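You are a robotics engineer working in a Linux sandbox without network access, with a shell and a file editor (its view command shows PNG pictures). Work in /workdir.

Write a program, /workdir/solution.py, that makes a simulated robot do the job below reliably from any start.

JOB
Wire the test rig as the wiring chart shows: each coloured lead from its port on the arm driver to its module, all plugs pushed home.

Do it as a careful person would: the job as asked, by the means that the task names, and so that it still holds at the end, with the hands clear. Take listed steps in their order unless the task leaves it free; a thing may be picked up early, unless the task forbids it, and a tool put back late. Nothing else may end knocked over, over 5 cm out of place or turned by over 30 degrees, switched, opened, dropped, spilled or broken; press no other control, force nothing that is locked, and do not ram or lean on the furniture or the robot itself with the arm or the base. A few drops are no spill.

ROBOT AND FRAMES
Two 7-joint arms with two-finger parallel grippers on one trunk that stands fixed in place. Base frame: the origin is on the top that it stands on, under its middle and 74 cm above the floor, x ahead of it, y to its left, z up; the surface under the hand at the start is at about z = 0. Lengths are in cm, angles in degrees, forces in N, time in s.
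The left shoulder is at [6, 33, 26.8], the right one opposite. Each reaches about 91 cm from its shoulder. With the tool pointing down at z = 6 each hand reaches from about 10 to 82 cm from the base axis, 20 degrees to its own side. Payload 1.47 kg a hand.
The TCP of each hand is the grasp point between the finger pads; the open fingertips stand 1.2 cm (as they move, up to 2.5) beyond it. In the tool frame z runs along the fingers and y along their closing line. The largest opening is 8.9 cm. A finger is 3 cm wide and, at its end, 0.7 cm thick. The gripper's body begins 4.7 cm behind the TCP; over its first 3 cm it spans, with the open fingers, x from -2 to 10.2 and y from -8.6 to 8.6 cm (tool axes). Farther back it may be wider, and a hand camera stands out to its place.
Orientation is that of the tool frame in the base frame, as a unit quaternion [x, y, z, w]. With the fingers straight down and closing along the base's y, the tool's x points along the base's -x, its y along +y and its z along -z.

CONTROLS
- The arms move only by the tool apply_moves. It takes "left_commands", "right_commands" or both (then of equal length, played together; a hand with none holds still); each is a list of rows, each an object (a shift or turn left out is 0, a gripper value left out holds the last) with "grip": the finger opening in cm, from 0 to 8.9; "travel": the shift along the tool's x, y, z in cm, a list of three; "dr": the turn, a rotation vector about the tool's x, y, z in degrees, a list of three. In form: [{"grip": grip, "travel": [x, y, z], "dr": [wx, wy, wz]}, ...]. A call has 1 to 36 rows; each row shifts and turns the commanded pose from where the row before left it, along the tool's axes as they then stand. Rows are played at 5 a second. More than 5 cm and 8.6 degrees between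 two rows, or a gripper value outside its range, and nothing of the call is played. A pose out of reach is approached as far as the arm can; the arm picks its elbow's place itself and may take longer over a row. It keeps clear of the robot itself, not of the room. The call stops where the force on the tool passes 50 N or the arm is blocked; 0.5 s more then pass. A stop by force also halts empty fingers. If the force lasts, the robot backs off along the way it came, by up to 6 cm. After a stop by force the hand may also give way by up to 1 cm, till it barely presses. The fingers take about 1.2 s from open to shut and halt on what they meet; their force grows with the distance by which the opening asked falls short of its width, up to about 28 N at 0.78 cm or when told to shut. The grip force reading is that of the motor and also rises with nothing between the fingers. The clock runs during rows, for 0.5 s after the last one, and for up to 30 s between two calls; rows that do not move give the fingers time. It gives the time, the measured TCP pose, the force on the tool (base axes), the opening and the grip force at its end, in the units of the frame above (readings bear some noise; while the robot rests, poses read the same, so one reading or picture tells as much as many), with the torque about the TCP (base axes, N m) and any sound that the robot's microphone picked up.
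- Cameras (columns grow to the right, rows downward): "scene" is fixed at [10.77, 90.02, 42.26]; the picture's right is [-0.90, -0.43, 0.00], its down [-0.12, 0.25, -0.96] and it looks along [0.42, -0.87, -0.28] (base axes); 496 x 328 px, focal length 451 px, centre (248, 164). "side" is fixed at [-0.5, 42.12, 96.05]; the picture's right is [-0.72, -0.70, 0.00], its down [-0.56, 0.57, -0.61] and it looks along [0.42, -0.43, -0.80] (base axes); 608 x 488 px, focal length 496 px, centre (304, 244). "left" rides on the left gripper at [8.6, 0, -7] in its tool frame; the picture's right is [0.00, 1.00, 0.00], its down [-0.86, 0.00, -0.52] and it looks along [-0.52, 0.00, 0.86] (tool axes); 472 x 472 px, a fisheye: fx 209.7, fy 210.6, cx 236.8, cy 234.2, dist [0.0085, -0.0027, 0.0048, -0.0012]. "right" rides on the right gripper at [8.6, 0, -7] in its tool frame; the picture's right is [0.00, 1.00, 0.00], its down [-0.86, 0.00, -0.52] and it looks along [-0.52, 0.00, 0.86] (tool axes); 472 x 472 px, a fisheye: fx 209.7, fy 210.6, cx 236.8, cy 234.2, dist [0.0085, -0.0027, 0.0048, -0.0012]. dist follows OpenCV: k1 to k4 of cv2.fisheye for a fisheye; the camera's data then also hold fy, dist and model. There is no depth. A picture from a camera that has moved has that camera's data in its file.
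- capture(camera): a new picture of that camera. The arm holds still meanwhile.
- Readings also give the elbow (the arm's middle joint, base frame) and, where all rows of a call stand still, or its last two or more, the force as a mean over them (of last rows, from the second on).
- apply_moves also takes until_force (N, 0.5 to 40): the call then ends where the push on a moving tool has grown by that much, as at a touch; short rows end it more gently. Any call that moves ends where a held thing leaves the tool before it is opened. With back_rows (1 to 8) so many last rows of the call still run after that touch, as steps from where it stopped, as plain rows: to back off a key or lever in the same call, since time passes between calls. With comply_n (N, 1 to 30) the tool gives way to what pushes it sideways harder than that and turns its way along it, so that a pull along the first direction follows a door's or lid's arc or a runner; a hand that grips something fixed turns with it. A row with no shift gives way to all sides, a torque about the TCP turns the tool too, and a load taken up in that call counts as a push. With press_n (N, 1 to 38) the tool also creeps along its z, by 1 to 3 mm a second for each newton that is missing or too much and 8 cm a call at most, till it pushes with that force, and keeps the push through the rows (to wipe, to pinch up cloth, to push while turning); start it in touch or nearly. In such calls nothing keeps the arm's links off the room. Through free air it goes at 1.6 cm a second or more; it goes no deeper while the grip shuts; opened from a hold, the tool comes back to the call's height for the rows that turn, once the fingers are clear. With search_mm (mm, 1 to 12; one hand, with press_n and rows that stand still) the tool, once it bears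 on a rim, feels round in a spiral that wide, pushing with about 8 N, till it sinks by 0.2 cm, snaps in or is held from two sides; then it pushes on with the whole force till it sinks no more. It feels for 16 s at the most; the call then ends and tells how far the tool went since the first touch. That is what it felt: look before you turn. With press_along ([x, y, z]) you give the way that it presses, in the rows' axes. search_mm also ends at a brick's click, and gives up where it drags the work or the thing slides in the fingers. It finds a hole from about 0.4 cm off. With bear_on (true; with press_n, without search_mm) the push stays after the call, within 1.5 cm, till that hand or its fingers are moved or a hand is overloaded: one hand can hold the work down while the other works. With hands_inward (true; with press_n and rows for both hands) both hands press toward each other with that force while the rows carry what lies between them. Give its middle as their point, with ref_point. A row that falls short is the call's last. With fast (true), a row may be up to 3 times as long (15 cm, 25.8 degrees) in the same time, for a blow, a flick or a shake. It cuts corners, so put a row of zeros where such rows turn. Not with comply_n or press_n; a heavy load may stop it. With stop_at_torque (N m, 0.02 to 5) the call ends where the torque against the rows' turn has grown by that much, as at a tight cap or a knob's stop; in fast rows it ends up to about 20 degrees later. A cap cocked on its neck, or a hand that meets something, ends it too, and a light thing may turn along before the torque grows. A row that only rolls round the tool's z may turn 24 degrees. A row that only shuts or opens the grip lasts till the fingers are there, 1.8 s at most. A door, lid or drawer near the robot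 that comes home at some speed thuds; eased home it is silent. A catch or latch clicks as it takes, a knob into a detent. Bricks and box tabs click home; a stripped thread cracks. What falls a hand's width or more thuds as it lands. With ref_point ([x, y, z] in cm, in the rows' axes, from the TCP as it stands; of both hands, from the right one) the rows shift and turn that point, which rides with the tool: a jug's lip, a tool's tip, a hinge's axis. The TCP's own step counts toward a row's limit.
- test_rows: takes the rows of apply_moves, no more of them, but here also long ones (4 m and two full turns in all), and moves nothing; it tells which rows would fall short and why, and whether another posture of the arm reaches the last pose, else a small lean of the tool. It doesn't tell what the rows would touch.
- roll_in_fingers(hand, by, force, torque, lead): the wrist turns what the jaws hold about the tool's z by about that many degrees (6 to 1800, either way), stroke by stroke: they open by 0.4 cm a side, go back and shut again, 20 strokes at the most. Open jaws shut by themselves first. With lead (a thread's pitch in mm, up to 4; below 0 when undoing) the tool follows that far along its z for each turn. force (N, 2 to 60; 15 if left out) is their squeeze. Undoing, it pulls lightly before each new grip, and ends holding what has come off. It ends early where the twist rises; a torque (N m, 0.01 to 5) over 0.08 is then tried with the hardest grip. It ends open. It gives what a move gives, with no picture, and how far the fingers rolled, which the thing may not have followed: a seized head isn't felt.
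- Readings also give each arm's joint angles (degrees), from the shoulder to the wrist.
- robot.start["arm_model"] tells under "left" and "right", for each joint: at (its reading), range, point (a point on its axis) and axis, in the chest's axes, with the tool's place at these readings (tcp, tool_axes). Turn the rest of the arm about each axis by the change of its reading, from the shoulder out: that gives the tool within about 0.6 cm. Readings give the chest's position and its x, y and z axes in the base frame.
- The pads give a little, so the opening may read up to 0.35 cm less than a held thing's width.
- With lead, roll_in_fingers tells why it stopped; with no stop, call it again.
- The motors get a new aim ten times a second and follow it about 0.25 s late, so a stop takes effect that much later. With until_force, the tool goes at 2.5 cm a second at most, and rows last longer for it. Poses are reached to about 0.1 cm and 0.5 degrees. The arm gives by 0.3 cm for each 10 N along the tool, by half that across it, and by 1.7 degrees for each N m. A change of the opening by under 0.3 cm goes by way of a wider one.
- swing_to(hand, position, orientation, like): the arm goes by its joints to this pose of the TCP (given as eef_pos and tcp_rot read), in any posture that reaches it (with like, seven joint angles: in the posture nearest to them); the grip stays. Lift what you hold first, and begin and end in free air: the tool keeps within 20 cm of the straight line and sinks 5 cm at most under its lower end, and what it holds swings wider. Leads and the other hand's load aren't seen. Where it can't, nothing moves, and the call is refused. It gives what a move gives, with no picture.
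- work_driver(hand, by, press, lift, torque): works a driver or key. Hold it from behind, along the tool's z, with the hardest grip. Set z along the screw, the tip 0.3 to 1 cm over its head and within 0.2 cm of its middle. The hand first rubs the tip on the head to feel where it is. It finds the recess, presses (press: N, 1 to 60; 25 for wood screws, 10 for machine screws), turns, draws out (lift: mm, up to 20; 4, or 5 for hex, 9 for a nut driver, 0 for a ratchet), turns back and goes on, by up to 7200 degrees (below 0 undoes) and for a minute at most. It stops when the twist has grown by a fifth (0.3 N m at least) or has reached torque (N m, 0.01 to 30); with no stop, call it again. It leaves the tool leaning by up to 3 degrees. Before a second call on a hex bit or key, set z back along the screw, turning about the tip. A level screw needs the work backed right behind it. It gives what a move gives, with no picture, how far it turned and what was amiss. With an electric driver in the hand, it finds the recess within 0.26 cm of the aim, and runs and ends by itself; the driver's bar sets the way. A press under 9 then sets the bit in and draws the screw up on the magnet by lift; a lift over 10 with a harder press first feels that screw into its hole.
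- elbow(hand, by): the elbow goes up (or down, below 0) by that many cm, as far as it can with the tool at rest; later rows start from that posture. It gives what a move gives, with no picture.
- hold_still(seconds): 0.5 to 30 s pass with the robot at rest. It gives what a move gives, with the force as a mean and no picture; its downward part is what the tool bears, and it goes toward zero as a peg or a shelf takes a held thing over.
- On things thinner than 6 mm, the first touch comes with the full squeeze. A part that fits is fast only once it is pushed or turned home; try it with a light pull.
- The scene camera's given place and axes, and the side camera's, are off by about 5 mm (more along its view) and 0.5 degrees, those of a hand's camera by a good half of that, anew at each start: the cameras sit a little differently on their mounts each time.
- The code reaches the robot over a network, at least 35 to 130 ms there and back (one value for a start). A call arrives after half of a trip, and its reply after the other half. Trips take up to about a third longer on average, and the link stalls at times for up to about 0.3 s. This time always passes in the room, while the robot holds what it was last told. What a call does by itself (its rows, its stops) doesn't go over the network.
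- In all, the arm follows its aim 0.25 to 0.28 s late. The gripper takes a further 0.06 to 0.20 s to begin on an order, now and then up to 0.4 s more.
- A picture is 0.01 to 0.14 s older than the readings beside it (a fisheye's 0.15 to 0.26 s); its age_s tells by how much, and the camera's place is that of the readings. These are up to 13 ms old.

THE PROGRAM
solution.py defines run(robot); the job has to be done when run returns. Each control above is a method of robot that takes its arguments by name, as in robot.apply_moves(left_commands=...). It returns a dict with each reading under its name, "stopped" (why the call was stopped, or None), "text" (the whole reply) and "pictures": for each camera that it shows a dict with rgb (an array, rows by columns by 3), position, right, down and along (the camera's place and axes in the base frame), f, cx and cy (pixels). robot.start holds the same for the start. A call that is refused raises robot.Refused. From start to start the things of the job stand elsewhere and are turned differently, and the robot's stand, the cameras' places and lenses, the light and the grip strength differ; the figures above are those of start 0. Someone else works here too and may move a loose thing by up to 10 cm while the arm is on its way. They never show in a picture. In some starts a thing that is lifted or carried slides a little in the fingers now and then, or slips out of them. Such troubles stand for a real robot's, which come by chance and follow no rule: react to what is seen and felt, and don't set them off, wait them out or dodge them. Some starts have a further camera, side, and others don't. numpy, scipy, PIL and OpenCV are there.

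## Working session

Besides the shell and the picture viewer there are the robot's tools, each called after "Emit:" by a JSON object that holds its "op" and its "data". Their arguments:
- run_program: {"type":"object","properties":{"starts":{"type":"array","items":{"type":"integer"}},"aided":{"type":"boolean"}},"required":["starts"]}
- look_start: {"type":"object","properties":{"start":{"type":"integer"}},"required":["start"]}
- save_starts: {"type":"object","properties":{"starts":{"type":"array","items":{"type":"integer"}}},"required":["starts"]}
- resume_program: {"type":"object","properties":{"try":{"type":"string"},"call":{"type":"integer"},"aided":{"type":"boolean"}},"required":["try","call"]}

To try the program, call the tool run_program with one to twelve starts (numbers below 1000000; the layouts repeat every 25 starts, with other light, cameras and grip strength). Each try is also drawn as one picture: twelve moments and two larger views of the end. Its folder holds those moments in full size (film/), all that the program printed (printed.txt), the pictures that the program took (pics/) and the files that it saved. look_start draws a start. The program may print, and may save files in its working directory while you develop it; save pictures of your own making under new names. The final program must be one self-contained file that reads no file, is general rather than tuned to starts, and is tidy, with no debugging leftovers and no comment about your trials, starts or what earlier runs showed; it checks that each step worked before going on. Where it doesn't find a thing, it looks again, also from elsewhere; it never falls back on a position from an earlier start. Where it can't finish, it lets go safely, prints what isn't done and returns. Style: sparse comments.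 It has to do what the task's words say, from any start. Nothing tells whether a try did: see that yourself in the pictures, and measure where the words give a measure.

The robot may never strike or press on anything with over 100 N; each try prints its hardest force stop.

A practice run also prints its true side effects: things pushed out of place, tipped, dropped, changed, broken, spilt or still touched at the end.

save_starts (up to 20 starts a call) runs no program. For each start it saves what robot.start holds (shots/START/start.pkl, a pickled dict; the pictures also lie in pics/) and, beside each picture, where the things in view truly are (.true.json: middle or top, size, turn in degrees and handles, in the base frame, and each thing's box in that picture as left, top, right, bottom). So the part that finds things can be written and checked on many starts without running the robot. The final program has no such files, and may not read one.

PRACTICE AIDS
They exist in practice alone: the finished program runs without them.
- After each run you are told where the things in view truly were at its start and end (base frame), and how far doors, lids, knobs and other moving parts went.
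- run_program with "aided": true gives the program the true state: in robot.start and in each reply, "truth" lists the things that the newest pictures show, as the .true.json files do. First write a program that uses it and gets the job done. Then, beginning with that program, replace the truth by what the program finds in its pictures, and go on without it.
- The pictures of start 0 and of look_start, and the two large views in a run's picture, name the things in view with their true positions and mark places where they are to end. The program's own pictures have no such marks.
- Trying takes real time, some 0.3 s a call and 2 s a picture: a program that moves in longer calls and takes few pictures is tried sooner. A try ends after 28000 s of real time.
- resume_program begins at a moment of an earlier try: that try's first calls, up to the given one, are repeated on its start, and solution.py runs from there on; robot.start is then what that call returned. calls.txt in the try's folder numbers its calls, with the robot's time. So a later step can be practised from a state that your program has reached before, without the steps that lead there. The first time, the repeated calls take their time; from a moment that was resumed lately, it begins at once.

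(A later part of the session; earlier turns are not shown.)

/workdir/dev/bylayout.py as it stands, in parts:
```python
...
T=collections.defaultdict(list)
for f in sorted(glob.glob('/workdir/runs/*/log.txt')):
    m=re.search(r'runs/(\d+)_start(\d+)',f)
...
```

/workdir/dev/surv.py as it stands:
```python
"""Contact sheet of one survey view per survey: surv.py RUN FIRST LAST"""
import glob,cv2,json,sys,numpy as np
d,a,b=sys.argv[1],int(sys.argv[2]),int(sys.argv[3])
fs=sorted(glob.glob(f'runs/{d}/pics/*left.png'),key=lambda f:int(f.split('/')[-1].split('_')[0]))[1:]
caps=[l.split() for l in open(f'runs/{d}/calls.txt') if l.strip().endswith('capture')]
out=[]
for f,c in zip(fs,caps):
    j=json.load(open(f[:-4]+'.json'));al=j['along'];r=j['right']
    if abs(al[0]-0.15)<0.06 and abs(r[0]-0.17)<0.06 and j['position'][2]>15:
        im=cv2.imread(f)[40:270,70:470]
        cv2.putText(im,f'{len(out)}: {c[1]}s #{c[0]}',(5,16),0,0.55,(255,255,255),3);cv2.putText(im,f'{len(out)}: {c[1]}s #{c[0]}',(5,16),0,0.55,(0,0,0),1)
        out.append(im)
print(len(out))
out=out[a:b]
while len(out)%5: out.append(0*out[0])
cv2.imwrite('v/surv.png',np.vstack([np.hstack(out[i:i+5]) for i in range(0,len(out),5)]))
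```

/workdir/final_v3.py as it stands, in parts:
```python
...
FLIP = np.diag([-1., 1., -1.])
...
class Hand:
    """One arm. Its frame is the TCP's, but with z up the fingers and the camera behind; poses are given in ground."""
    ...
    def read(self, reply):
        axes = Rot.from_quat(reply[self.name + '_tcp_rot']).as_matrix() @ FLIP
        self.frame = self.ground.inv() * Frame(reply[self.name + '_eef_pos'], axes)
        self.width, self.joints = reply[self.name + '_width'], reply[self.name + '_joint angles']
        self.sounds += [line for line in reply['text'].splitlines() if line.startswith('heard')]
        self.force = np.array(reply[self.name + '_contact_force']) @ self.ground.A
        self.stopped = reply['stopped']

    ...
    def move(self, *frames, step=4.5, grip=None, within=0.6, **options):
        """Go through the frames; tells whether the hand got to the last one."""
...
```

Emit:
{"op": "run_program", "data": {"starts": [10018,52312,77770,123456,204021,318708,450019,567813,640022,731105,865409,999999]}}

```text
start 10018: the program ran to its end; ended at 580 s after 326 calls; force stops 0; side effects: none; picture: runs/048_start10018/film.png
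truly, at the start (base frame, cm): yellow lead middle [14.1, -1.3, 0.4]; yellow plug middle [24.2, 5.6, 0.8], turned -68.0 degrees; yellow plug middle [25.9, -0.2, 0.8], turned -71.0 degrees; red lead middle [15.6, -5.9, 0.4]; red plug middle [27.7, -7.3, 0.8], turned -114.0 degrees; red plug middle [24.9, -13.8, 0.8], turned -113.0 degrees; green lead middle [18.3, 22.9, 0.4]; green plug middle [26.4, 31.8, 0.8], turned -59.0 degrees; green plug middle [30.3, 25.7, 0.8], turned -65.0 degrees; blue lead middle [22.3, 23.2, 0.4]; blue plug middle [34.0, 19.2, 0.8], turned -127.0 degrees; blue plug middle [29.4, 13.3, 0.8], turned -122.0 degrees; folded red t-shirt middle [19.0, 53.8, 3.1], turned -89.0 degrees; folded red t-shirt middle [19.3, 54.2, 1.0], turned -91.0 degrees
truly, at the end (base frame, cm): yellow lead middle [25.8, 2.3, 1.7]; yellow plug middle [35.9, 13.8, 4.0], turned -88.0 degrees; yellow plug middle [35.9, -8.5, 4.0], turned -89.0 degrees; red lead middle [28.5, 16.0, 3.0]; red plug middle [35.9, 31.4, 4.0], turned -86.0 degrees; red plug middle [35.9, 9.3, 4.1], turned -89.0 degrees; green lead middle [28.9, -2.6, 3.2]; green plug middle [35.9, -17.4, 4.0], turned -93.0 degrees; green plug middle [36.0, 4.7, 4.0], turned -90.0 degrees; blue lead middle [25.7, 11.4, 1.9]; blue plug middle [35.9, 22.5, 4.0], turned -89.0 degrees; blue plug middle [36.0, 0.1, 4.0], turned -91.0 degrees; leaflet middle [50.9, -62.0, 15.4], turned -90.0 degrees; clamp plate middle [33.0, -37.0, 2.3], turned -90.0 degrees; relay middle [25.0, -44.0, 2.4], turned -90.0 degrees; vacuum pump middle [25.0, -37.8, 3.8], turned -90.0 degrees
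All leads are plugged in as the chart shows.

start 52312: the program ran to its end; ended at 628 s after 335 calls; force stops 0; side effects: none; picture: runs/048_start52312/film.png
truly, at the start (base frame, cm): yellow lead middle [26.7, -9.0, 0.4]; yellow plug middle [34.5, 0.4, 0.8], turned -61.0 degrees; yellow plug middle [38.5, -5.8, 0.8], turned -57.0 degrees; red lead middle [26.5, -12.6, 0.5]; red plug middle [38.9, -14.2, 0.8], turned -112.0 degrees; red plug middle [35.4, -20.5, 0.8], turned -111.0 degrees; green lead middle [23.5, 28.2, 0.4]; green plug middle [34.2, 34.1, 0.8], turned -79.0 degrees; green plug middle [35.5, 27.2, 0.8], turned -82.0 degrees; blue lead middle [27.7, 24.6, 0.3]; blue plug middle [39.6, 21.5, 0.8], turned -122.0 degrees; blue plug middle [35.6, 15.5, 0.8], turned -117.0 degrees; folded red t-shirt middle [24.0, 53.8, 3.1], turned -89.0 degrees; folded red t-shirt middle [24.3, 54.2, 1.0], turned -91.0 degrees
truly, at the end (base frame, cm): yellow lead middle [30.7, 2.7, 2.1]; yellow plug middle [40.9, 13.9, 4.0], turned -89.0 degrees; yellow plug middle [40.9, -8.5, 4.0], turned -91.0 degrees; red lead middle [31.4, 19.9, 3.5]; red plug middle [40.9, 9.3, 4.0], turned -90.0 degrees; red plug middle [40.9, 31.5, 4.1], turned -90.0 degrees; green lead middle [30.7, -6.3, 2.2]; green plug middle [40.9, 4.7, 4.1], turned -90.0 degrees; green plug middle [40.9, -17.5, 4.1], turned -90.0 degrees; blue lead middle [30.8, 11.8, 1.8]; blue plug middle [40.9, 22.5, 4.0], turned -90.0 degrees; blue plug middle [40.9, 0.2, 4.0], turned -92.0 degrees; relay middle [30.0, -44.0, 2.4], turned -90.0 degrees; vacuum pump middle [30.0, -37.8, 3.8], turned -90.0 degrees; clamp plate middle [38.0, -37.0, 2.3], turned -90.0 degrees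; large parts board middle [29.5, -37.0, 1.0], turned -90.0 degrees
All leads are plugged in as the chart shows.

start 77770: the program ran to its end; ended at 529 s after 296 calls; force stops 0; side effects: none; picture: runs/048_start77770/film.png
truly, at the start (base frame, cm): yellow lead middle [24.4, 3.0, 0.3]; yellow plug middle [36.1, 6.5, 0.8], turned -90.0 degrees; yellow plug middle [36.0, -0.7, 0.8], turned -90.0 degrees; red lead middle [23.5, -16.7, 0.3]; red plug middle [33.4, -9.5, 0.8], turned -71.0 degrees; red plug middle [35.7, -16.3, 0.8], turned -71.0 degrees; green lead middle [18.9, 20.1, 0.5]; green plug middle [27.4, 28.8, 0.8], turned -64.0 degrees; green plug middle [30.9, 22.6, 0.8], turned -60.0 degrees; blue lead middle [19.5, 17.5, 0.4]; blue plug middle [31.4, 15.2, 0.8], turned -119.0 degrees; blue plug middle [28.0, 8.7, 0.8], turned -116.0 degrees; rubber pad middle [30.0, -30.8, 1.4], turned -90.0 degrees; folded red t-shirt middle [24.0, 53.8, 3.1], turned -89.0 degrees; thumb nut middle [21.7, -30.8, 1.5], turned -90.0 degrees; clamp plate middle [38.0, -37.0, 2.3], turned -90.0 degrees
truly, at the end (base frame, cm): yellow lead middle [33.7, 4.6, 3.7]; yellow plug middle [40.9, 13.8, 4.0], turned -88.0 degrees; yellow plug middle [40.9, -8.3, 4.0], turned -94.0 degrees; red lead middle [33.8, 16.4, 3.6]; red plug middle [41.0, 9.3, 4.0], turned -90.0 degrees; red plug middle [40.9, 31.4, 4.0], turned -86.0 degrees; green lead middle [33.0, -2.7, 3.4]; green plug middle [41.0, -17.4, 4.0], turned -92.0 degrees; green plug middle [40.9, 4.7, 4.0], turned -90.0 degrees; blue lead middle [30.8, 12.1, 2.1]; blue plug middle [40.9, 22.5, 4.0], turned -89.0 degrees; blue plug middle [40.9, 0.1, 4.0], turned -91.0 degrees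; relay middle [30.0, -44.0, 2.4], turned -90.0 degrees; vacuum pump middle [30.0, -37.8, 3.8], turned -90.0 degrees; clamp plate middle [38.0, -37.0, 2.3], turned -90.0 degrees; leaflet middle [55.9, -62.0, 15.4], turned -90.0 degrees
All leads are plugged in as the chart shows.

start 123456: the program ran to its end; ended at 533 s after 297 calls; force stops 0; side effects: none; picture: runs/048_start123456/film.png
truly, at the start (base frame, cm): yellow lead middle [32.7, 0.3, 0.3]; yellow plug middle [44.9, 0.7, 0.8], turned -106.0 degrees; yellow plug middle [42.9, -6.3, 0.8], turned -106.0 degrees; red lead middle [18.9, 0.8, 0.4]; red plug middle [31.1, 0.5, 0.8], turned -108.0 degrees; red plug middle [28.7, -6.3, 0.8], turned -109.0 degrees; green lead middle [29.3, 27.2, 0.3]; green plug middle [41.4, 28.8, 0.8], turned -100.0 degrees; green plug middle [40.2, 21.7, 0.8], turned -100.0 degrees; blue lead middle [28.2, 13.5, 0.3]; blue plug middle [40.1, 16.0, 0.8], turned -95.0 degrees; blue plug middle [39.5, 8.9, 0.8], turned -95.0 degrees; rubber pad middle [35.0, -30.8, 1.4], turned -90.0 degrees; thumb nut middle [26.7, -30.8, 1.5], turned -90.0 degrees; vacuum pump middle [35.0, -37.8, 3.8], turned -90.0 degrees; clamp plate middle [43.0, -37.0, 2.3], turned -90.0 degrees
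truly, at the end (base frame, cm): yellow lead middle [35.8, 2.7, 1.9]; yellow plug middle [45.9, 13.9, 4.0], turned -89.0 degrees; yellow plug middle [46.0, -8.5, 4.0], turned -90.0 degrees; red lead middle [35.7, 20.3, 2.1]; red plug middle [45.9, 31.5, 4.1], turned -90.0 degrees; red plug middle [45.9, 9.3, 4.0], turned -90.0 degrees; green lead middle [36.6, -6.2, 3.6]; green plug middle [45.9, -17.5, 4.1], turned -90.0 degrees; green plug middle [45.9, 4.7, 4.0], turned -90.0 degrees; blue lead middle [35.9, 10.5, 1.8]; blue plug middle [45.9, 22.4, 4.0], turned -88.0 degrees; blue plug middle [46.0, 0.1, 4.0], turned -90.0 degrees; relay middle [35.0, -44.0, 2.4], turned -90.0 degrees; vacuum pump middle [35.0, -37.8, 3.8], turned -90.0 degrees; clamp plate middle [43.0, -37.0, 2.3], turned -90.0 degrees; thumb nut middle [26.7, -43.2, 1.5], turned -90.0 degrees
All leads are plugged in as the chart shows.

start 204021: the program ran to its end; ended at 597 s after 335 calls; force stops 1, the hardest at 52 N; side effects: none; picture: runs/048_start204021/film.png
truly, at the start (base frame, cm): yellow lead middle [26.5, 1.9, 0.5]; yellow plug middle [38.6, 5.7, 0.8], turned -85.0 degrees; yellow plug middle [37.7, -0.8, 0.8], turned -85.0 degrees; red lead middle [25.4, -4.7, 0.4]; red plug middle [37.1, -8.1, 0.8], turned -121.0 degrees; red plug middle [33.2, -14.0, 0.8], turned -124.0 degrees; green lead middle [26.8, 28.5, 0.3]; green plug middle [35.1, 37.5, 0.8], turned -60.0 degrees; green plug middle [38.7, 31.2, 0.8], turned -60.0 degrees; blue lead middle [31.0, 8.2, 0.3]; blue plug middle [38.8, 17.6, 0.8], turned -57.0 degrees; blue plug middle [42.7, 11.5, 0.8], turned -57.0 degrees; rubber pad middle [35.0, -25.8, 1.4], turned -90.0 degrees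; thumb nut middle [26.7, -25.8, 1.5], turned -90.0 degrees; clamp plate middle [43.0, -32.0, 2.3], turned -90.0 degrees; vacuum pump middle [35.0, -32.8, 3.8], turned -90.0 degrees
truly, at the end (base frame, cm): yellow lead middle [37.8, 10.3, 2.7]; yellow plug middle [45.9, 18.9, 4.0], turned -89.0 degrees; yellow plug middle [45.9, -3.4, 4.0], turned -94.0 degrees; red lead middle [39.1, 20.7, 3.3]; red plug middle [45.9, 14.2, 4.0], turned -88.0 degrees; red plug middle [45.9, 36.4, 4.0], turned 93.0 degrees; green lead middle [36.8, -1.3, 3.0]; green plug middle [46.0, -12.5, 4.1], turned -90.0 degrees; green plug middle [45.9, 9.7, 4.0], turned -90.0 degrees; blue lead middle [35.8, 16.3, 1.8]; blue plug middle [45.9, 27.5, 4.0], turned -90.0 degrees; blue plug middle [45.9, 5.1, 4.0], turned -91.0 degrees; relay middle [35.0, -39.0, 2.4], turned -90.0 degrees; vacuum pump middle [35.0, -32.8, 3.8], turned -90.0 degrees; thumb nut middle [26.7, -38.2, 1.5], turned -90.0 degrees; pump chassis middle [31.0, -57.0, 4.1], turned -90.0 degrees
All leads are plugged in as the chart shows.

start 318708: the program ran to its end; ended at 571 s after 312 calls; force stops 0; side effects: none; picture: runs/048_start318708/film.png
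truly, at the start (base frame, cm): yellow lead middle [25.8, 0.6, 0.3]; yellow plug middle [37.3, 4.6, 0.8], turned -88.0 degrees; yellow plug middle [37.5, -2.6, 0.8], turned -88.0 degrees; red lead middle [16.2, -9.1, 0.3]; red plug middle [28.4, -8.6, 0.8], turned -105.0 degrees; red plug middle [26.5, -15.6, 0.8], turned -105.0 degrees; green lead middle [26.1, 17.7, 0.3]; green plug middle [38.6, 20.6, 0.8], turned -89.0 degrees; green plug middle [36.8, 13.5, 0.8], turned -92.0 degrees; blue lead middle [26.2, 19.4, 0.4]; blue plug middle [36.7, 24.2, 0.8], turned -85.0 degrees; blue plug middle [38.8, 17.4, 0.8], turned -87.0 degrees; rubber pad middle [30.0, -30.8, 1.4], turned -90.0 degrees; clamp plate middle [38.0, -37.0, 2.3], turned -90.0 degrees; vacuum pump middle [30.0, -37.8, 3.8], turned -90.0 degrees; thumb nut middle [21.7, -30.8, 1.5], turned -90.0 degrees
truly, at the end (base frame, cm): yellow lead middle [30.8, 2.8, 1.8]; yellow plug middle [40.9, 13.9, 4.0], turned -90.0 degrees; yellow plug middle [40.9, -8.5, 4.0], turned -90.0 degrees; red lead middle [32.5, 19.9, 3.2]; red plug middle [40.9, 9.3, 4.0], turned -90.0 degrees; red plug middle [40.9, 31.5, 4.1], turned -90.0 degrees; green lead middle [31.7, -6.2, 3.5]; green plug middle [40.9, -17.5, 4.1], turned -90.0 degrees; green plug middle [40.9, 4.7, 4.0], turned -90.0 degrees; blue lead middle [30.7, 12.4, 2.7]; blue plug middle [40.9, 22.5, 4.0], turned -90.0 degrees; blue plug middle [40.9, 0.1, 4.1], turned -90.0 degrees; relay middle [30.0, -44.0, 2.4], turned -90.0 degrees; vacuum pump middle [30.0, -37.8, 3.8], turned -90.0 degrees; clamp plate middle [38.0, -37.0, 2.3], turned -90.0 degrees; leaflet middle [55.9, -62.0, 15.4], turned -90.0 degrees
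All leads are plugged in as the chart shows.

start 450019: the program ran to its end; ended at 942 s after 571 calls; force stops 0; side effects: none; picture: runs/048_start450019/film.png
truly, at the start (base frame, cm): yellow lead middle [27.6, -3.3, 0.7]; yellow plug middle [37.1, 3.9, 0.8], turned -69.0 degrees; yellow plug middle [39.7, -2.8, 0.8], turned -69.0 degrees; red lead middle [25.0, -4.2, 0.3]; red plug middle [36.5, -8.2, 0.8], turned -126.0 degrees; red plug middle [32.2, -14.1, 0.8], turned -127.0 degrees; green lead middle [26.4, 24.0, 0.3]; green plug middle [37.1, 29.8, 0.8], turned -79.0 degrees; green plug middle [38.6, 22.7, 0.8], turned -79.0 degrees; blue lead middle [17.8, 2.9, 0.4]; blue plug middle [29.1, 7.8, 0.8], turned -83.0 degrees; blue plug middle [29.7, 0.6, 0.8], turned -84.0 degrees; rubber pad middle [30.0, -30.8, 1.4], turned -90.0 degrees; thumb nut middle [21.7, -30.8, 1.5], turned -90.0 degrees
truly, at the end (base frame, cm): yellow lead middle [31.7, 0.0, 2.5]; yellow plug middle [40.9, 13.8, 4.0], turned -87.0 degrees; yellow plug middle [41.0, -8.5, 4.0], turned -90.0 degrees; red lead middle [33.5, 19.8, 2.8]; red plug middle [40.9, 9.3, 4.0], turned -90.0 degrees; red plug middle [41.0, 31.5, 4.0], turned -90.0 degrees; green lead middle [32.3, -3.4, 4.3]; green plug middle [40.9, -17.4, 4.1], turned -93.0 degrees; green plug middle [40.9, 4.7, 4.0], turned -90.0 degrees; blue lead middle [31.7, 9.4, 3.1]; blue plug middle [40.9, 22.4, 4.0], turned -88.0 degrees; blue plug middle [40.9, 0.2, 4.0], turned -91.0 degrees; relay middle [30.0, -44.0, 2.4], turned -90.0 degrees; vacuum pump middle [30.0, -37.8, 3.8], turned -90.0 degrees; clamp plate middle [38.0, -37.0, 2.3], turned -90.0 degrees; leaflet middle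 [55.9, -62.0, 15.4], turned -90.0 degrees
All leads are plugged in as the chart shows.

start 567813: the program ran to its end; ended at 626 s after 362 calls; force stops 0; side effects: none; picture: runs/048_start567813/film.png
truly, at the start (base frame, cm): yellow lead middle [20.1, -3.1, 0.3]; yellow plug middle [29.6, 4.2, 0.8], turned -66.0 degrees; yellow plug middle [32.5, -2.4, 0.8], turned -66.0 degrees; red lead middle [16.9, -16.9, 0.3]; red plug middle [24.0, -6.9, 0.8], turned -53.0 degrees; red plug middle [28.4, -12.7, 0.8], turned -53.0 degrees; green lead middle [10.0, 15.2, 0.4]; green plug middle [20.0, 21.7, 0.8], turned -78.0 degrees; green plug middle [22.5, 14.8, 0.8], turned -74.0 degrees; blue lead middle [19.0, 15.3, 0.3]; blue plug middle [31.1, 17.0, 0.8], turned -98.0 degrees; blue plug middle [30.1, 9.9, 0.8], turned -99.0 degrees; rubber pad middle [25.0, -30.8, 1.4], turned -90.0 degrees; clamp plate middle [33.0, -37.0, 2.3], turned -90.0 degrees; vacuum pump middle [25.0, -37.8, 3.8], turned -90.0 degrees; thumb nut middle [16.7, -30.8, 1.5], turned -90.0 degrees
truly, at the end (base frame, cm): yellow lead middle [25.9, 3.2, 1.8]; yellow plug middle [35.9, 13.9, 4.1], turned -90.0 degrees; yellow plug middle [35.9, -8.5, 4.0], turned -90.0 degrees; red lead middle [26.5, 20.2, 3.7]; red plug middle [36.0, 9.3, 4.0], turned -90.0 degrees; red plug middle [35.9, 31.5, 4.1], turned -90.0 degrees; green lead middle [27.1, -6.5, 3.7]; green plug middle [35.9, -17.5, 4.1], turned -91.0 degrees; green plug middle [36.0, 4.7, 4.0], turned -90.0 degrees; blue lead middle [25.7, 11.5, 2.0]; blue plug middle [36.0, 22.5, 4.0], turned -90.0 degrees; blue plug middle [36.0, 0.1, 4.0], turned -90.0 degrees; leaflet middle [50.9, -62.0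, 15.4], turned -90.0 degrees; clamp plate middle [33.0, -37.0, 2.3], turned -90.0 degrees; relay middle [25.0, -44.0, 2.4], turned -90.0 degrees; vacuum pump middle [25.0, -37.8, 3.8], turned -90.0 degrees
All leads are plugged in as the chart shows.

start 640022: the program ran to its end; ended at 566 s after 293 calls; force stops 0; side effects: none; picture: runs/048_start640022/film.png
truly, at the start (base frame, cm): yellow lead middle [32.2, 10.7, 0.4]; yellow plug middle [43.3, 16.2, 0.8], turned -86.0 degrees; yellow plug middle [43.8, 9.0, 0.8], turned -86.0 degrees; red lead middle [23.5, -2.1, 0.3]; red plug middle [34.1, 4.0, 0.8], turned -77.0 degrees; red plug middle [35.7, -3.0, 0.8], turned -77.0 degrees; green lead middle [23.0, 40.6, 0.3]; green plug middle [35.2, 41.3, 0.8], turned -104.0 degrees; green plug middle [33.5, 34.3, 0.8], turned -104.0 degrees; blue lead middle [24.3, 9.8, 0.3]; blue plug middle [34.4, 16.8, 0.8], turned -72.0 degrees; blue plug middle [36.5, 9.9, 0.8], turned -72.0 degrees; folded red t-shirt middle [29.0, 63.8, 3.1], turned -89.0 degrees; folded red t-shirt middle [29.3, 64.2, 1.0], turned -91.0 degrees; rubber pad middle [35.0, -20.8, 1.4], turned -90.0 degrees; clamp plate middle [43.0, -27.0, 2.3], turned -90.0 degrees
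truly, at the end (base frame, cm): yellow lead middle [36.3, 15.1, 2.1]; yellow plug middle [45.9, 23.9, 4.0], turned -90.0 degrees; yellow plug middle [45.9, 1.6, 4.0], turned -93.0 degrees; red lead middle [35.7, 30.3, 2.0]; red plug middle [46.0, 41.5, 4.0], turned -90.0 degrees; red plug middle [46.0, 19.3, 4.0], turned -90.0 degrees; green lead middle [36.6, 3.7, 3.2]; green plug middle [46.0, -7.5, 4.1], turned -90.0 degrees; green plug middle [46.0, 14.7, 4.0], turned -90.0 degrees; blue lead middle [36.0, 20.1, 2.1]; blue plug middle [46.0, 32.5, 4.0], turned -90.0 degrees; blue plug middle [45.9, 10.1, 4.1], turned -90.0 degrees; relay middle [35.0, -34.0, 2.4], turned -90.0 degrees; pump chassis middle [31.0, -52.0, 4.1], turned -90.0 degrees; leaflet middle [60.9, -52.0, 15.4], turned -90.0 degrees; thumb nut middle [26.7, -33.2, 1.5], turned -90.0 degrees
All leads are plugged in as the chart shows.

start 731105: the program ran to its end; ended at 608 s after 336 calls; force stops 0; side effects: none; picture: runs/048_start731105/film.png
truly, at the start (base frame, cm): yellow lead middle [23.9, -0.9, 0.3]; yellow plug middle [36.0, 0.3, 0.8], turned -101.0 degrees; yellow plug middle [34.6, -6.7, 0.8], turned -102.0 degrees; red lead middle [27.1, -17.2, 0.3]; red plug middle [39.0, -14.4, 0.8], turned -94.0 degrees; red plug middle [38.5, -21.6, 0.8], turned -94.0 degrees; green lead middle [19.2, 17.1, 0.3]; green plug middle [30.8, 20.9, 0.8], turned -89.0 degrees; green plug middle [30.9, 13.7, 0.8], turned -89.0 degrees; blue lead middle [26.3, 11.5, 0.4]; blue plug middle [38.0, 13.2, 0.8], turned -97.0 degrees; blue plug middle [37.1, 6.1, 0.8], turned -97.0 degrees; rubber pad middle [30.0, -30.8, 1.4], turned -90.0 degrees; folded red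 t-shirt middle [24.0, 53.8, 3.1], turned -89.0 degrees; folded red t-shirt middle [24.3, 54.2, 1.0], turned -91.0 degrees; thumb nut middle [21.7, -30.8, 1.5], turned -90.0 degrees
truly, at the end (base frame, cm): yellow lead middle [30.7, 3.1, 1.8]; yellow plug middle [40.9, 13.9, 4.0], turned -88.0 degrees; yellow plug middle [40.9, -8.4, 4.0], turned -93.0 degrees; red lead middle [31.8, 20.2, 3.2]; red plug middle [41.0, 9.3, 4.0], turned -90.0 degrees; red plug middle [40.9, 31.5, 4.0], turned -90.0 degrees; green lead middle [31.9, -6.5, 3.6]; green plug middle [41.0, -17.5, 4.0], turned -90.0 degrees; green plug middle [40.9, 4.7, 4.1], turned -90.0 degrees; blue lead middle [31.2, 13.4, 1.6]; blue plug middle [40.9, 22.5, 4.0], turned -90.0 degrees; blue plug middle [40.9, 0.2, 3.9], turned -92.0 degrees; relay middle [30.0, -44.0, 2.4], turned -90.0 degrees; vacuum pump middle [30.0, -37.8, 3.8], turned -90.0 degrees; clamp plate middle [38.0, -37.0, 2.3], turned -90.0 degrees; large parts board middle [29.5, -37.0, 1.0], turned -90.0 degrees
All leads are plugged in as the chart shows.

start 865409: the program ran to its end; ended at 509 s after 286 calls; force stops 0; side effects: none; picture: runs/048_start865409/film.png
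truly, at the start (base frame, cm): yellow lead middle [29.1, -1.5, 0.3]; yellow plug middle [37.3, 6.2, 0.8], turned -72.0 degrees; yellow plug middle [39.6, -0.6, 0.8], turned -72.0 degrees; red lead middle [11.6, -6.0, 0.3]; red plug middle [21.7, 0.8, 0.8], turned -73.0 degrees; red plug middle [23.8, -6.1, 0.8], turned -73.0 degrees; green lead middle [26.6, 28.3, 0.3]; green plug middle [38.4, 31.5, 0.8], turned -92.0 degrees; green plug middle [38.1, 24.3, 0.8], turned -92.0 degrees; blue lead middle [18.3, 6.8, 0.3]; blue plug middle [28.8, 13.2, 0.8], turned -76.0 degrees; blue plug middle [30.5, 6.2, 0.8], turned -76.0 degrees; rubber pad middle [30.0, -30.8, 1.4], turned -90.0 degrees; thumb nut middle [21.7, -30.8, 1.5], turned -90.0 degrees; clamp plate middle [38.0, -37.0, 2.3], turned -90.0 degrees; folded red t-shirt middle [24.0, 53.8, 3.1], turned -89.0 degrees
truly, at the end (base frame, cm): yellow lead middle [31.3, 2.1, 2.1]; yellow plug middle [40.9, 13.9, 4.0], turned -89.0 degrees; yellow plug middle [41.0, -8.5, 4.0], turned -91.0 degrees; red lead middle [30.7, 20.3, 2.2]; red plug middle [41.0, 31.5, 4.0], turned -90.0 degrees; red plug middle [40.9, 9.3, 4.1], turned -90.0 degrees; green lead middle [32.4, -6.4, 3.1]; green plug middle [41.0, -17.5, 4.0], turned -90.0 degrees; green plug middle [40.9, 4.7, 4.0], turned -89.0 degrees; blue lead middle [30.7, 11.2, 2.1]; blue plug middle [40.9, 22.5, 4.1], turned -90.0 degrees; blue plug middle [40.9, 0.1, 4.0], turned -90.0 degrees; relay middle [30.0, -44.0, 2.4], turned -90.0 degrees; vacuum pump middle [30.0, -37.8, 3.8], turned -90.0 degrees; clamp plate middle [38.0, -37.0, 2.3], turned -90.0 degrees; large parts board middle [29.5, -37.0, 1.0], turned -90.0 degrees
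All leads are plugged in as the chart shows.

start 999999: the program ran to its end; ended at 525 s after 278 calls; force stops 0; side effects: none; picture: runs/048_start999999/film.png
truly, at the start (base frame, cm): yellow lead middle [20.4, -4.9, 0.3]; yellow plug middle [29.5, 3.3, 0.8], turned -65.0 degrees; yellow plug middle [32.5, -3.3, 0.8], turned -65.0 degrees; red lead middle [23.9, -20.6, 0.3]; red plug middle [32.2, -11.7, 0.8], turned -60.0 degrees; red plug middle [35.8, -17.9, 0.8], turned -60.0 degrees; green lead middle [25.2, 32.1, 0.3]; green plug middle [37.0, 35.2, 0.8], turned -93.0 degrees; green plug middle [36.7, 28.0, 0.8], turned -93.0 degrees; blue lead middle [21.7, 10.7, 0.3]; blue plug middle [32.9, 15.5, 0.8], turned -84.0 degrees; blue plug middle [33.7, 8.4, 0.8], turned -84.0 degrees; folded red t-shirt middle [24.0, 53.8, 3.1], turned -89.0 degrees; rubber pad middle [30.0, -30.8, 1.4], turned -90.0 degrees; folded red t-shirt middle [24.3, 54.2, 1.0], turned -91.0 degrees; thumb nut middle [21.7, -30.8, 1.5], turned -90.0 degrees
truly, at the end (base frame, cm): yellow lead middle [30.7, 2.7, 2.1]; yellow plug middle [40.9, 13.9, 4.0], turned -90.0 degrees; yellow plug middle [41.0, -8.5, 4.0], turned -90.0 degrees; red lead middle [31.5, 20.2, 3.7]; red plug middle [40.9, 9.3, 4.1], turned -90.0 degrees; red plug middle [40.9, 31.5, 4.1], turned -90.0 degrees; green lead middle [30.7, -6.3, 2.2]; green plug middle [40.9, 4.7, 4.0], turned -91.0 degrees; green plug middle [40.9, -17.5, 4.1], turned -90.0 degrees; blue lead middle [30.8, 11.4, 1.9]; blue plug middle [40.9, 22.5, 4.0], turned -90.0 degrees; blue plug middle [40.9, 0.1, 4.1], turned -91.0 degrees; relay middle [30.0, -44.0, 2.4], turned -90.0 degrees;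 vacuum pump middle [30.0, -37.8, 3.8], turned -90.0 degrees; clamp plate middle [38.0, -37.0, 2.3], turned -90.0 degrees; large parts board middle [29.5, -37.0, 1.0], turned -90.0 degrees
All leads are plugged in as the chart shows.
```

```bash
cd /workdir; python3 - <<'P'
L=[l.split() for l in open('runs/048_start204021/calls.txt')]
t=0;out=[]
for l in L:
    d=float(l[1])-t;t=float(l[1])
    k={'apply_moves':'m','hold_still':'h','capture':'C','elbow':'ELBOW','swing_to':'SWING'}[l[3]]
    if k=='h': continue
    out.append('C%s\n'%l[0] if k=='C' else '%s%.1f'%(k,d))
print(' '.join(out).replace('\n',' |'))
P
python3 dev/surv.py 048_start204021 0 15
```

```text
m3.1 m2.4 C4 | m2.0 C7 | m3.7 C10 | m2.2 C13 | m3.1 C16 | m2.2 C19 | m1.2 m2.4 C23 | m3.4 C26 | m3.0 C29 | m2.4 C32 | m2.7 C35 | m6.1 SWING1.8 m2.4 C40 | m1.3 m1.8 m1.4 m7.6 C46 | m0.8 m0.8 m3.5 m1.0 m1.3 m2.2 C54 | m3.0 C57 | m2.3 C60 | m2.6 C63 | m5.0 C66 | m1.4 m1.8 m1.2 m9.8 C72 | m0.9 m0.8 m0.8 m6.4 m1.2 m1.2 m2.6 C81 | m2.6 C84 | m2.2 C87 | m3.0 C90 | m4.6 C93 | m1.4 m1.8 m1.2 m10.2 C99 | m0.9 m0.8 m0.7 m3.8 m1.7 m1.3 m2.6 C108 | m2.8 C111 | m2.2 C114 | m3.0 C117 | m6.2 C120 | m1.3 m1.8 m1.2 m8.5 C126 | m0.8 m0.8 m0.8 m3.7 m1.0 m1.2 m2.4 C135 | m3.0 C138 | m2.2 C141 | m2.6 C144 | m2.9 SWING2.8 m2.8 C149 | m1.4 m1.8 m1.2 m14.2 C155 | m0.9 m0.8 m0.8 m3.5 m1.0 m1.2 m1.2 SWING3.0 m4.2 C166 | m2.6 C169 | m2.2 C172 | m3.0 C175 | m2.9 SWING2.6 m2.1 C180 | m1.4 m1.8 m1.4 m21.8 m1.0 m1.2 m1.4 m1.4 SWING2.2 m4.0 C192 | m2.6 C195 | m2.2 C198 | m3.0 C201 | m5.0 C204 | m1.4 m0.9 m2.1 m1.1 m1.4 m1.7 m1.4 m1.2 m1.2 m2.8 C216 | m1.0 SWING1.6 m1.6 C221 | m2.2 C224 | m3.0 C227 | m5.1 C230 | m1.4 m1.8 m1.4 m14.0 m1.4 m1.1 m1.4 m2.8 C240 | m1.0 SWING1.8 m1.6 C245 | m2.3 C248 | m3.0 C251 | m5.3 C254 | m1.4 m1.8 m1.4 m7.6 C260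 | m0.8 m0.8 m0.8 m5.0 m1.6 m1.3 m1.2 SWING1.8 m3.1 C271 | m2.6 C274 | m2.2 C277 | m3.0 C280 | m5.3 C283 | m1.3 m1.9 m1.3 m2.9 m13.3 C290 | m0.9 m0.8 m3.9 m1.2 m1.2 m2.4 C298 | m3.0 C301 | m2.2 C304 | m2.6 C307 | m5.5 C310 | m1.4 m1.8 m1.2 m25.8 C316 | m0.9 m0.8 m0.8 m3.5 m1.0 m1.3 m2.4 C325 | m3.0 C328 | m2.3 C331 | m2.8 C334 | m4.8
12
```

View /workdir/v/surv.png

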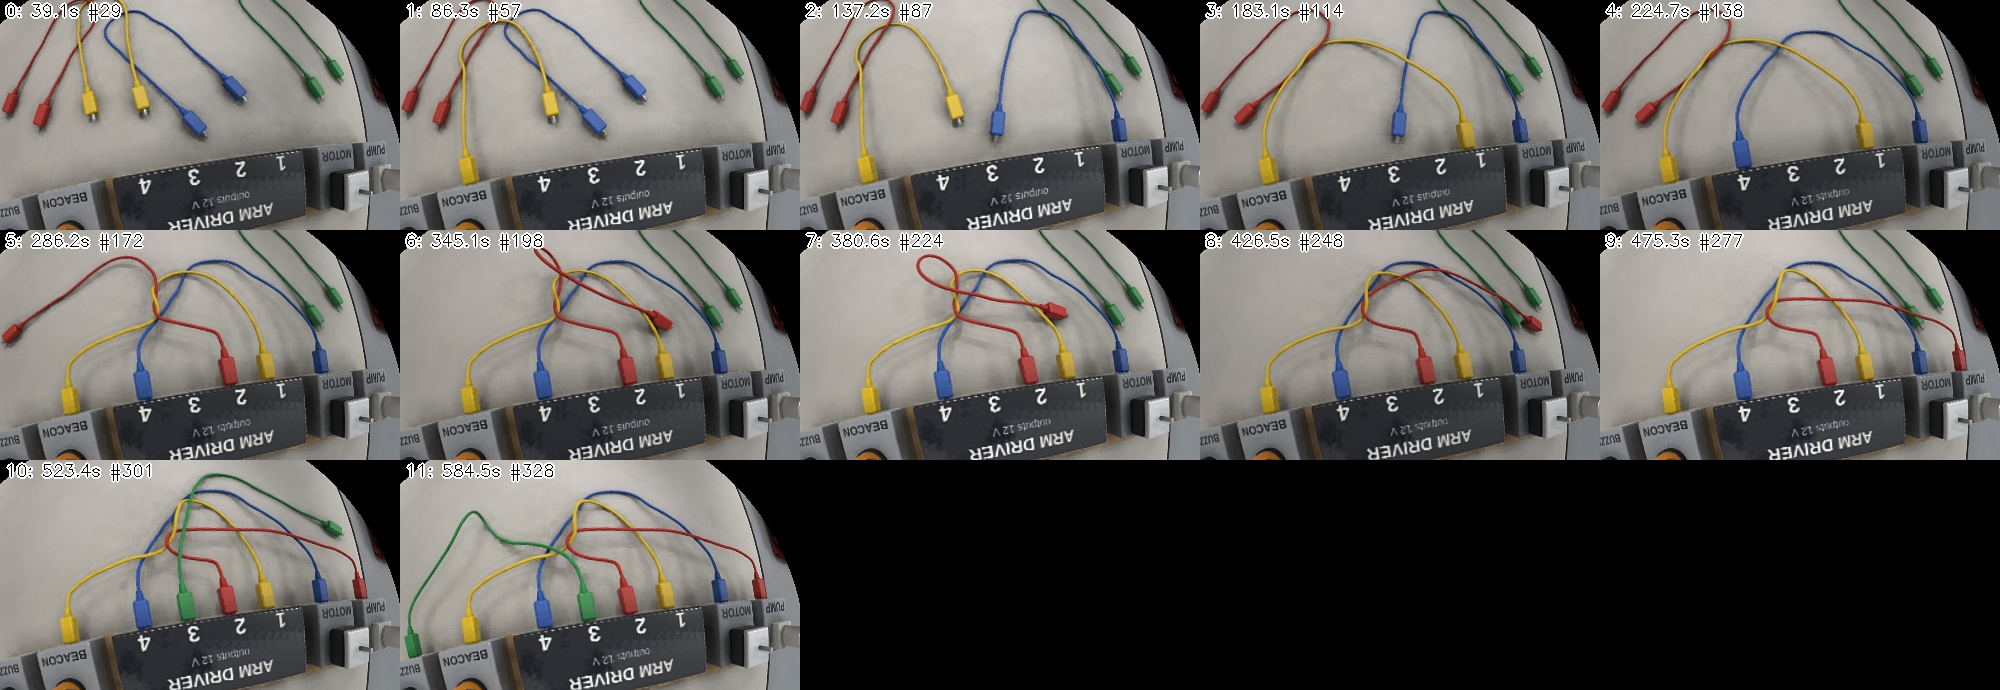

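```bash
cd /workdir; cat > solution.py <<'P'
def run(robot):
    print(robot.start['text'])
P
sed -n '72,79p;99,106p;260,268p' runs/048_start204021/calls.txt | tr '\n' ';'
```

```text
72 115.0 s capture;73 115.9 s apply_moves;74 116.7 s apply_moves;75 117.5 s apply_moves;76 123.9 s apply_moves;77 125.1 s apply_moves;78 126.3 s apply_moves;79 128.9 s apply_moves;99 162.9 s capture;100 163.8 s apply_moves;101 164.6 s apply_moves;102 165.3 s apply_moves;103 169.1 s apply_moves;104 170.8 s apply_moves;105 172.1 s apply_moves;106 174.7 s apply_moves;260 450.6 s capture;261 451.4 s apply_moves;262 452.2 s apply_moves;263 453.0 s apply_moves;264 458.0 s apply_moves;265 459.6 s apply_moves;266 460.9 s apply_moves;267 462.1 s apply_moves;268 463.9 s swing_to;
```

Emit:
{"op": "resume_program", "data": {"try": "048_start204021", "call": 103, "aided": true}}

```text
start 204021: the program ran to its end; ended at 169 s after 0 calls; force stops 0; side effects: rig yellow lead a is still touched; picture: runs/049_start204021/film.png
truly, at the start (base frame, cm): yellow lead middle [26.5, 1.9, 0.5]; yellow plug middle [38.6, 5.7, 0.8], turned -85.0 degrees; yellow plug middle [37.7, -0.8, 0.8], turned -85.0 degrees; red lead middle [25.4, -4.7, 0.4]; red plug middle [37.1, -8.1, 0.8], turned -121.0 degrees; red plug middle [33.2, -14.0, 0.8], turned -124.0 degrees; green lead middle [26.8, 28.5, 0.3]; green plug middle [35.1, 37.5, 0.8], turned -60.0 degrees; green plug middle [38.7, 31.2, 0.8], turned -60.0 degrees; blue lead middle [31.0, 8.2, 0.3]; blue plug middle [38.8, 17.6, 0.8], turned -57.0 degrees; blue plug middle [42.7, 11.5, 0.8], turned -57.0 degrees; rubber pad middle [35.0, -25.8, 1.4], turned -90.0 degrees; thumb nut middle [26.7, -25.8, 1.5], turned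 -90.0 degrees; clamp plate middle [43.0, -32.0, 2.3], turned -90.0 degrees; vacuum pump middle [35.0, -32.8, 3.8], turned -90.0 degrees
truly, at the end (base frame, cm): yellow lead middle [35.8, 7.3, 2.1]; yellow plug middle [45.9, 18.9, 4.1], turned -90.0 degrees; yellow plug middle [45.9, -3.5, 4.1], turned -90.0 degrees; red lead middle [28.6, -1.2, 0.4]; red plug middle [37.3, -7.4, 0.8], turned -154.0 degrees; red plug middle [33.3, -13.7, 0.8], turned -140.0 degrees; green lead middle [26.8, 28.5, 0.3]; green plug middle [35.1, 37.5, 0.8], turned -60.0 degrees; green plug middle [38.7, 31.2, 0.8], turned -60.0 degrees; blue lead middle [33.5, 21.5, 1.3]; blue plug middle [45.9, 27.5, 4.1], turned -90.0 degrees; blue plug middle [43.3, 12.1, 0.8], turned -107.0 degrees; relay middle [35.0, -39.0, 2.4], turned -90.0 degrees; vacuum pump middle [35.0, -32.8, 3.8], turned -90.0 degrees; thumb nut middle [26.7, -38.2, 1.5], turned -90.0 degrees; pump chassis middle [31.0, -57.0, 4.1], turned -90.0 degrees
clock: 169.1
left_eef_pos: [45.63, 18.88, 6.31]
left_tcp_rot: [0.0, 1.0, 0.008, -0.019]
left_contact_force: [-0.8, -0.6, 0.1]
left_mean force: [-8.14, 0.51, 2.3]
left_ft_torque: [-0.02, -0.01, 0.0]
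left_width: 1.62
left_finger_force: 27.6
left_joint angles: [26.2, 8.7, -6.5, 136.5, 1.5, 37.3, -161.4]
left_elbow: [15.03, 29.16, 54.91]
right_eef_pos: [36.07, -45.97, 31.9]
right_tcp_rot: [0.259, 0.966, 0.0, -0.002]
right_contact_force: [0.3, 0.2, -0.2]
right_mean force: [-0.07, -0.09, 0.04]
right_ft_torque: [-0.01, -0.02, -0.01]
right_width: 8.87
right_finger_force: 0.0
right_joint angles: [15.5, -34.8, -28.8, 128.8, -16.1, 83.1, -156.7]
right_elbow: [-5.59, -38.76, 53.28]
left joints allow a turn about the tool's z of: [10.0, -360.0]
the left tool went since the first touch: [0.68, -0.02, 0.08]
chest position: [-0.01, 0.0, 26.81]
chest axes: [[1.0, -0.0001, 0.0], [0.0001, 1.0, 0.0], [0.0, 0.0, 1.0]]
heard: snap
stopped in row 4 (left hand): it sank and bears again, or is held from two sides; the commanded pose is now the measured one
```

Emit:
{"op": "resume_program", "data": {"try": "048_start204021", "call": 264, "aided": true}}

```text
start 204021: the program ran to its end; ended at 457 s after 0 calls; force stops 1, the hardest at 50 N; side effects: rig red lead b is still touched; picture: runs/050_start204021/film.png
truly, at the start (base frame, cm): yellow lead middle [26.5, 1.9, 0.5]; yellow plug middle [38.6, 5.7, 0.8], turned -85.0 degrees; yellow plug middle [37.7, -0.8, 0.8], turned -85.0 degrees; red lead middle [25.4, -4.7, 0.4]; red plug middle [37.1, -8.1, 0.8], turned -121.0 degrees; red plug middle [33.2, -14.0, 0.8], turned -124.0 degrees; green lead middle [26.8, 28.5, 0.3]; green plug middle [35.1, 37.5, 0.8], turned -60.0 degrees; green plug middle [38.7, 31.2, 0.8], turned -60.0 degrees; blue lead middle [31.0, 8.2, 0.3]; blue plug middle [38.8, 17.6, 0.8], turned -57.0 degrees; blue plug middle [42.7, 11.5, 0.8], turned -57.0 degrees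; rubber pad middle [35.0, -25.8, 1.4], turned -90.0 degrees; thumb nut middle [26.7, -25.8, 1.5], turned -90.0 degrees; clamp plate middle [43.0, -32.0, 2.3], turned -90.0 degrees; vacuum pump middle [35.0, -32.8, 3.8], turned -90.0 degrees
truly, at the end (base frame, cm): yellow lead middle [37.8, 10.4, 2.8]; yellow plug middle [45.9, 18.9, 4.0], turned -89.0 degrees; yellow plug middle [45.9, -3.3, 4.0], turned -94.0 degrees; red lead middle [39.2, 20.9, 3.3]; red plug middle [45.9, 14.2, 4.0], turned -88.0 degrees; red plug middle [45.9, 36.5, 4.0], turned 90.0 degrees; green lead middle [26.8, 28.5, 0.3]; green plug middle [35.1, 37.5, 0.8], turned -60.0 degrees; green plug middle [38.7, 31.3, 0.8], turned -60.0 degrees; blue lead middle [35.8, 16.4, 1.9]; blue plug middle [45.9, 27.5, 4.0], turned -90.0 degrees; blue plug middle [45.9, 5.1, 4.0], turned -91.0 degrees; folded red t-shirt middle [29.0, 58.8, 3.1], turned -89.0 degrees; folded red t-shirt middle [29.3, 59.2, 1.0], turned -91.0 degrees; relay middle [35.0, -39.0, 2.4], turned -90.0 degrees; vacuum pump middle [35.0, -32.8, 3.8], turned -90.0 degrees
clock: 457.3
left_eef_pos: [45.74, 36.52, 5.91]
left_tcp_rot: [-0.001, 0.999, -0.002, 0.046]
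left_contact_force: [-3.1, -1.0, 1.0]
left_mean force: [-6.45, 0.04, 0.15]
left_ft_torque: [-0.02, 0.08, 0.0]
left_width: 1.62
left_finger_force: 27.6
left_joint angles: [101.1, -8.6, -108.7, 147.7, -17.2, 25.2, -172.8]
left_elbow: [12.23, 37.86, 55.41]
right_eef_pos: [36.06, -45.97, 31.9]
right_tcp_rot: [0.259, 0.966, 0.0, -0.002]
right_contact_force: [0.3, 0.2, -0.2]
right_mean force: [-0.08, -0.07, 0.05]
right_ft_torque: [-0.01, -0.02, -0.01]
right_width: 8.87
right_finger_force: 0.0
right_joint angles: [15.6, -34.9, -28.8, 128.8, -16.1, 83.1, -156.7]
right_elbow: [-5.59, -38.76, 53.28]
left joints allow a turn about the tool's z of: [30.0, -360.0]
the left tool went since the first touch: [1.1, -0.02, -0.17]
chest position: [-0.01, 0.0, 26.81]
chest axes: [[1.0, -0.0001, 0.0], [0.0001, 1.0, 0.0], [0.0, 0.0, 1.0]]
heard: snap
stops so far: 1, the hardest at 50 N
stopped in row 4 (left hand): the force on the tool passed its limit at 50 N (the readings are from after the stop); the commanded pose is now the measured one
```

```bash
cd /workdir; cp solution.py dev/probe.py; cp final_v3.py solution.py; md5sum solution.py runs/048_start204021/solution.py
```

```text
690da9bcebe9c70502253bc62641255d  solution.py
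690da9bcebe9c70502253bc62641255d  runs/048_start204021/solution.py
```

```bash
cd /workdir; grep -H "passed its limit" runs/*/log.txt | sed -e 's/runs\///; s/\/log.txt//; s/the force on the tool passed its limit/LIMIT/; s/(the readings are from after the stop)//; s/the left tool went since the first touch//; s/  */ /g' | cut -c1-260 | tail -20; echo; python3 - <<'P'
import glob,re,numpy as np
R=[]
for f in sorted(glob.glob('runs/*/log.txt')):
    if int(f[5:8])<30: continue
    for l in open(f):
        if 'first touch' in l:
            m=re.search(r'first touch: \[([-\d.]+), ([-\d.]+), ([-\d.]+)\].*\) \[([-\d. ]+)\] \[([-\d.]+),',l)
            if m: R.append([float(m[1]),*map(float,m[4].split()),float(m[5]),'passed its' in l,'snap' in l])
R=np.array(R);print(len(R),'presses; limit',R[:,-2].sum(),'snap',R[:,-1].mean())
print('travel pct',np.percentile(R[:,0],[1,10,50,90,99]))
for name,k in (('|j3|>70',abs(R[:,3])>70),('45<|j3|<70',(abs(R[:,3])>45)&(abs(R[:,3])<=70)),('|j3|<45',abs(R[:,3])<=45),('travel>0.95',R[:,0]>0.95)): print(name,k.sum(),R[k,-2].sum())
P
grep -n "until_force" dev/exp*.py dev/x*.py | head
```

```text
022_start312:1247/1151.2 # left ['stopped in row 2 (left hand): LIMIT at 50 N ; cp is now the'] (-1.47 -24.44 8.28 y-0 p-0.1) [ 49. 37. 7. 90. -5. 53. -122.] [-0.4, 0.7, 0.4] 2.41
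024_start322:1016/608.7 # left ['stopped in row 9 (left hand): LIMIT at 50 N ; cp is now the'] (-6.05 14.98 10.47 y0 p-0.5) [ 17. -10. -15. 150. -4. 40. -176.] [-0.3, 0.1, -0.9] 1.57
030_start496: 904/452.3 # left [': [1.07, 0.02, -0.2]', 'heard: snap', 'stopped in row 4 (left hand): LIMIT at 50 N ; cp is now the'] (-2.00 24.47 6.19 y1 p12.3) [ 81. -6. -90. 154. -15. 14. -175.] [-5.1, 0.4, 0.6] 1.61
038_start721: 408/464.6 # left [': [0.78, -0.01, 0.22]', 'heard: snap', 'stopped in row 4 (left hand): LIMIT at 50 N ; cp is now the'] (-2.21 24.49 6.63 y-0 p18.2) [ 71. -9. -84. 157. -37. 7. -159.] [-4.3, 0.5, 0.9] 1.64
038_start721: 455/486.4 # left [': [0.54, 0.02, 0.0]', 'heard: snap', 'stopped in row 4 (left hand): LIMIT at 51 N ; cp is now the'] (-2.23 24.52 6.51 y0 p19.5) [ 62. -5. -73. 160. -16. 3. -175.] [-5.4, 0.6, 2.5] 1.64
038_start721: 497/507.9 # left [': [0.54, 0.0, 0.24]', 'heard: snap', 'stopped in row 4 (left hand): LIMIT at 50 N ; cp is now the'] (-2.25 24.50 6.69 y0 p19.3) [ 58. -5. -69. 160. -18. 4. -173.] [-5.8, 0.1, 1.8] 1.64
038_start721: 537/531.5 # left [': [0.66, 0.03, 0.27]', 'heard: snap', 'stopped in row 4 (left hand): LIMIT at 56 N ; cp is now the'] (-2.18 24.54 6.81 y0 p17.4) [ 62. -7. -72. 158. -17. 7. -175.] [-5.9, 0.2, 1.6] 1.64
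038_start721: 578/557.0 # left [': [0.88, -0.03, 0.51]', 'heard: snap', 'stopped in row 4 (left hand): LIMIT at 50 N ; cp is now the'] (-2.18 24.51 6.86 y-0 p17.4) [ 64. -7. -75. 158. -26. 8. -167.] [-4.7, -0.2, -1.8] 1.64

607 presses; limit 6.0 snap 0.9917627677100495
travel pct [0.5524 0.65   0.7    0.75   0.9594]
|j3|>70 93 5.0
45<|j3|<70 34 1.0
|j3|<45 480 0.0
travel>0.95 7 1.0
dev/exp1.py:57:        h.move([*g[:2],TIPS+0.5,P.yaw,0],step=0.5,until_force=5);print('down',h.pose,h.stopped)
dev/exp1.py:71:        h.move(hp(-0.6),step=0.2,until_force=16);print('pushed',rig.into((h.frame*G).o)-socket_at(s),h.force,h.sounds,(h.stopped or '')[:60])
dev/exp2.py:30:    h.move([*g[:2],TIPS+0.5,P.yaw,0],step=0.5,until_force=5)
dev/exp2.py:49:            h.move(hp(-0.7,dy,dz),step=0.2,until_force=14)
dev/exp4.py:33:        L.move(at(x,-3,8,yaw));L.move(at(x,-3,2.8,yaw),step=0.4,until_force=3)
dev/exp4.py:39:    L.move(at(*g[:2],3.5,yaw));L.move(at(*g[:2],2.3,yaw),step=0.2,until_force=3);J(L,'down')
dev/exp4.py:42:    L.move(at(g[0]-5,g[1]+2,L.pose[2],0),step=1,until_force=5);J(L,'tug');L.look()
dev/exp4.py:52:        L.move(grasp(P)+[0,0,1.5,0,0],grip=2.8);L.move(grasp(P),step=0.5,until_force=4);J(L,'down');print(L.pose-grasp(P))
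dev/x5.py:13:        hand.play([r],until_force=20)
dev/x6.py:15:        hand.move(job.holding_at(posed(*p)),until_force=8)
```

```bash
cd /workdir; cat > dev/x_press.py <<'P'


def run(robot):
    hand = Hand(robot, 'left')
    start = hand.frame
    print('start', start.o.round(2), round(start.pitch, 1), hand.joints)
    variants = [dict(press_n=18, search_mm=4), dict(press_n=18, search_mm=4, until_force=25), dict(press_n=14, search_mm=4),
                dict(press_n=11, search_mm=4), dict(press_n=24, search_mm=8), dict(press_n=24, search_mm=8, until_force=28)]
    for options in variants * 3:
        along = FLIP @ hand.frame.A.T @ [1, 0, 0]
        try:
            r = robot.apply_moves(left_commands=[{'grip': 0}] * 4, press_along=along.tolist(), **options)
        except robot.Refused as e:
            print(options, 'refused', e)
            continue
        hand.read(r)
        extra = [l[:105] for l in r['text'].splitlines() if l.startswith(('heard', 'stop', 'the left tool'))]
        print(list(options.values()), (hand.frame.o - start.o).round(2), np.round(hand.joints)[[2, 5]], hand.force.round(1), hand.width,
              ' '.join(extra).replace('the left tool went since the first touch', '').replace('stopped in row 4 (left hand)', ''))
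        hand.move(hand.frame + [-0.5, 0, 0], step=0.3)
        hand.move(start, step=0.3, within=0.06)
P
cat final_v3.py dev/x_press.py > solution.py
```

```text
(no output)
```

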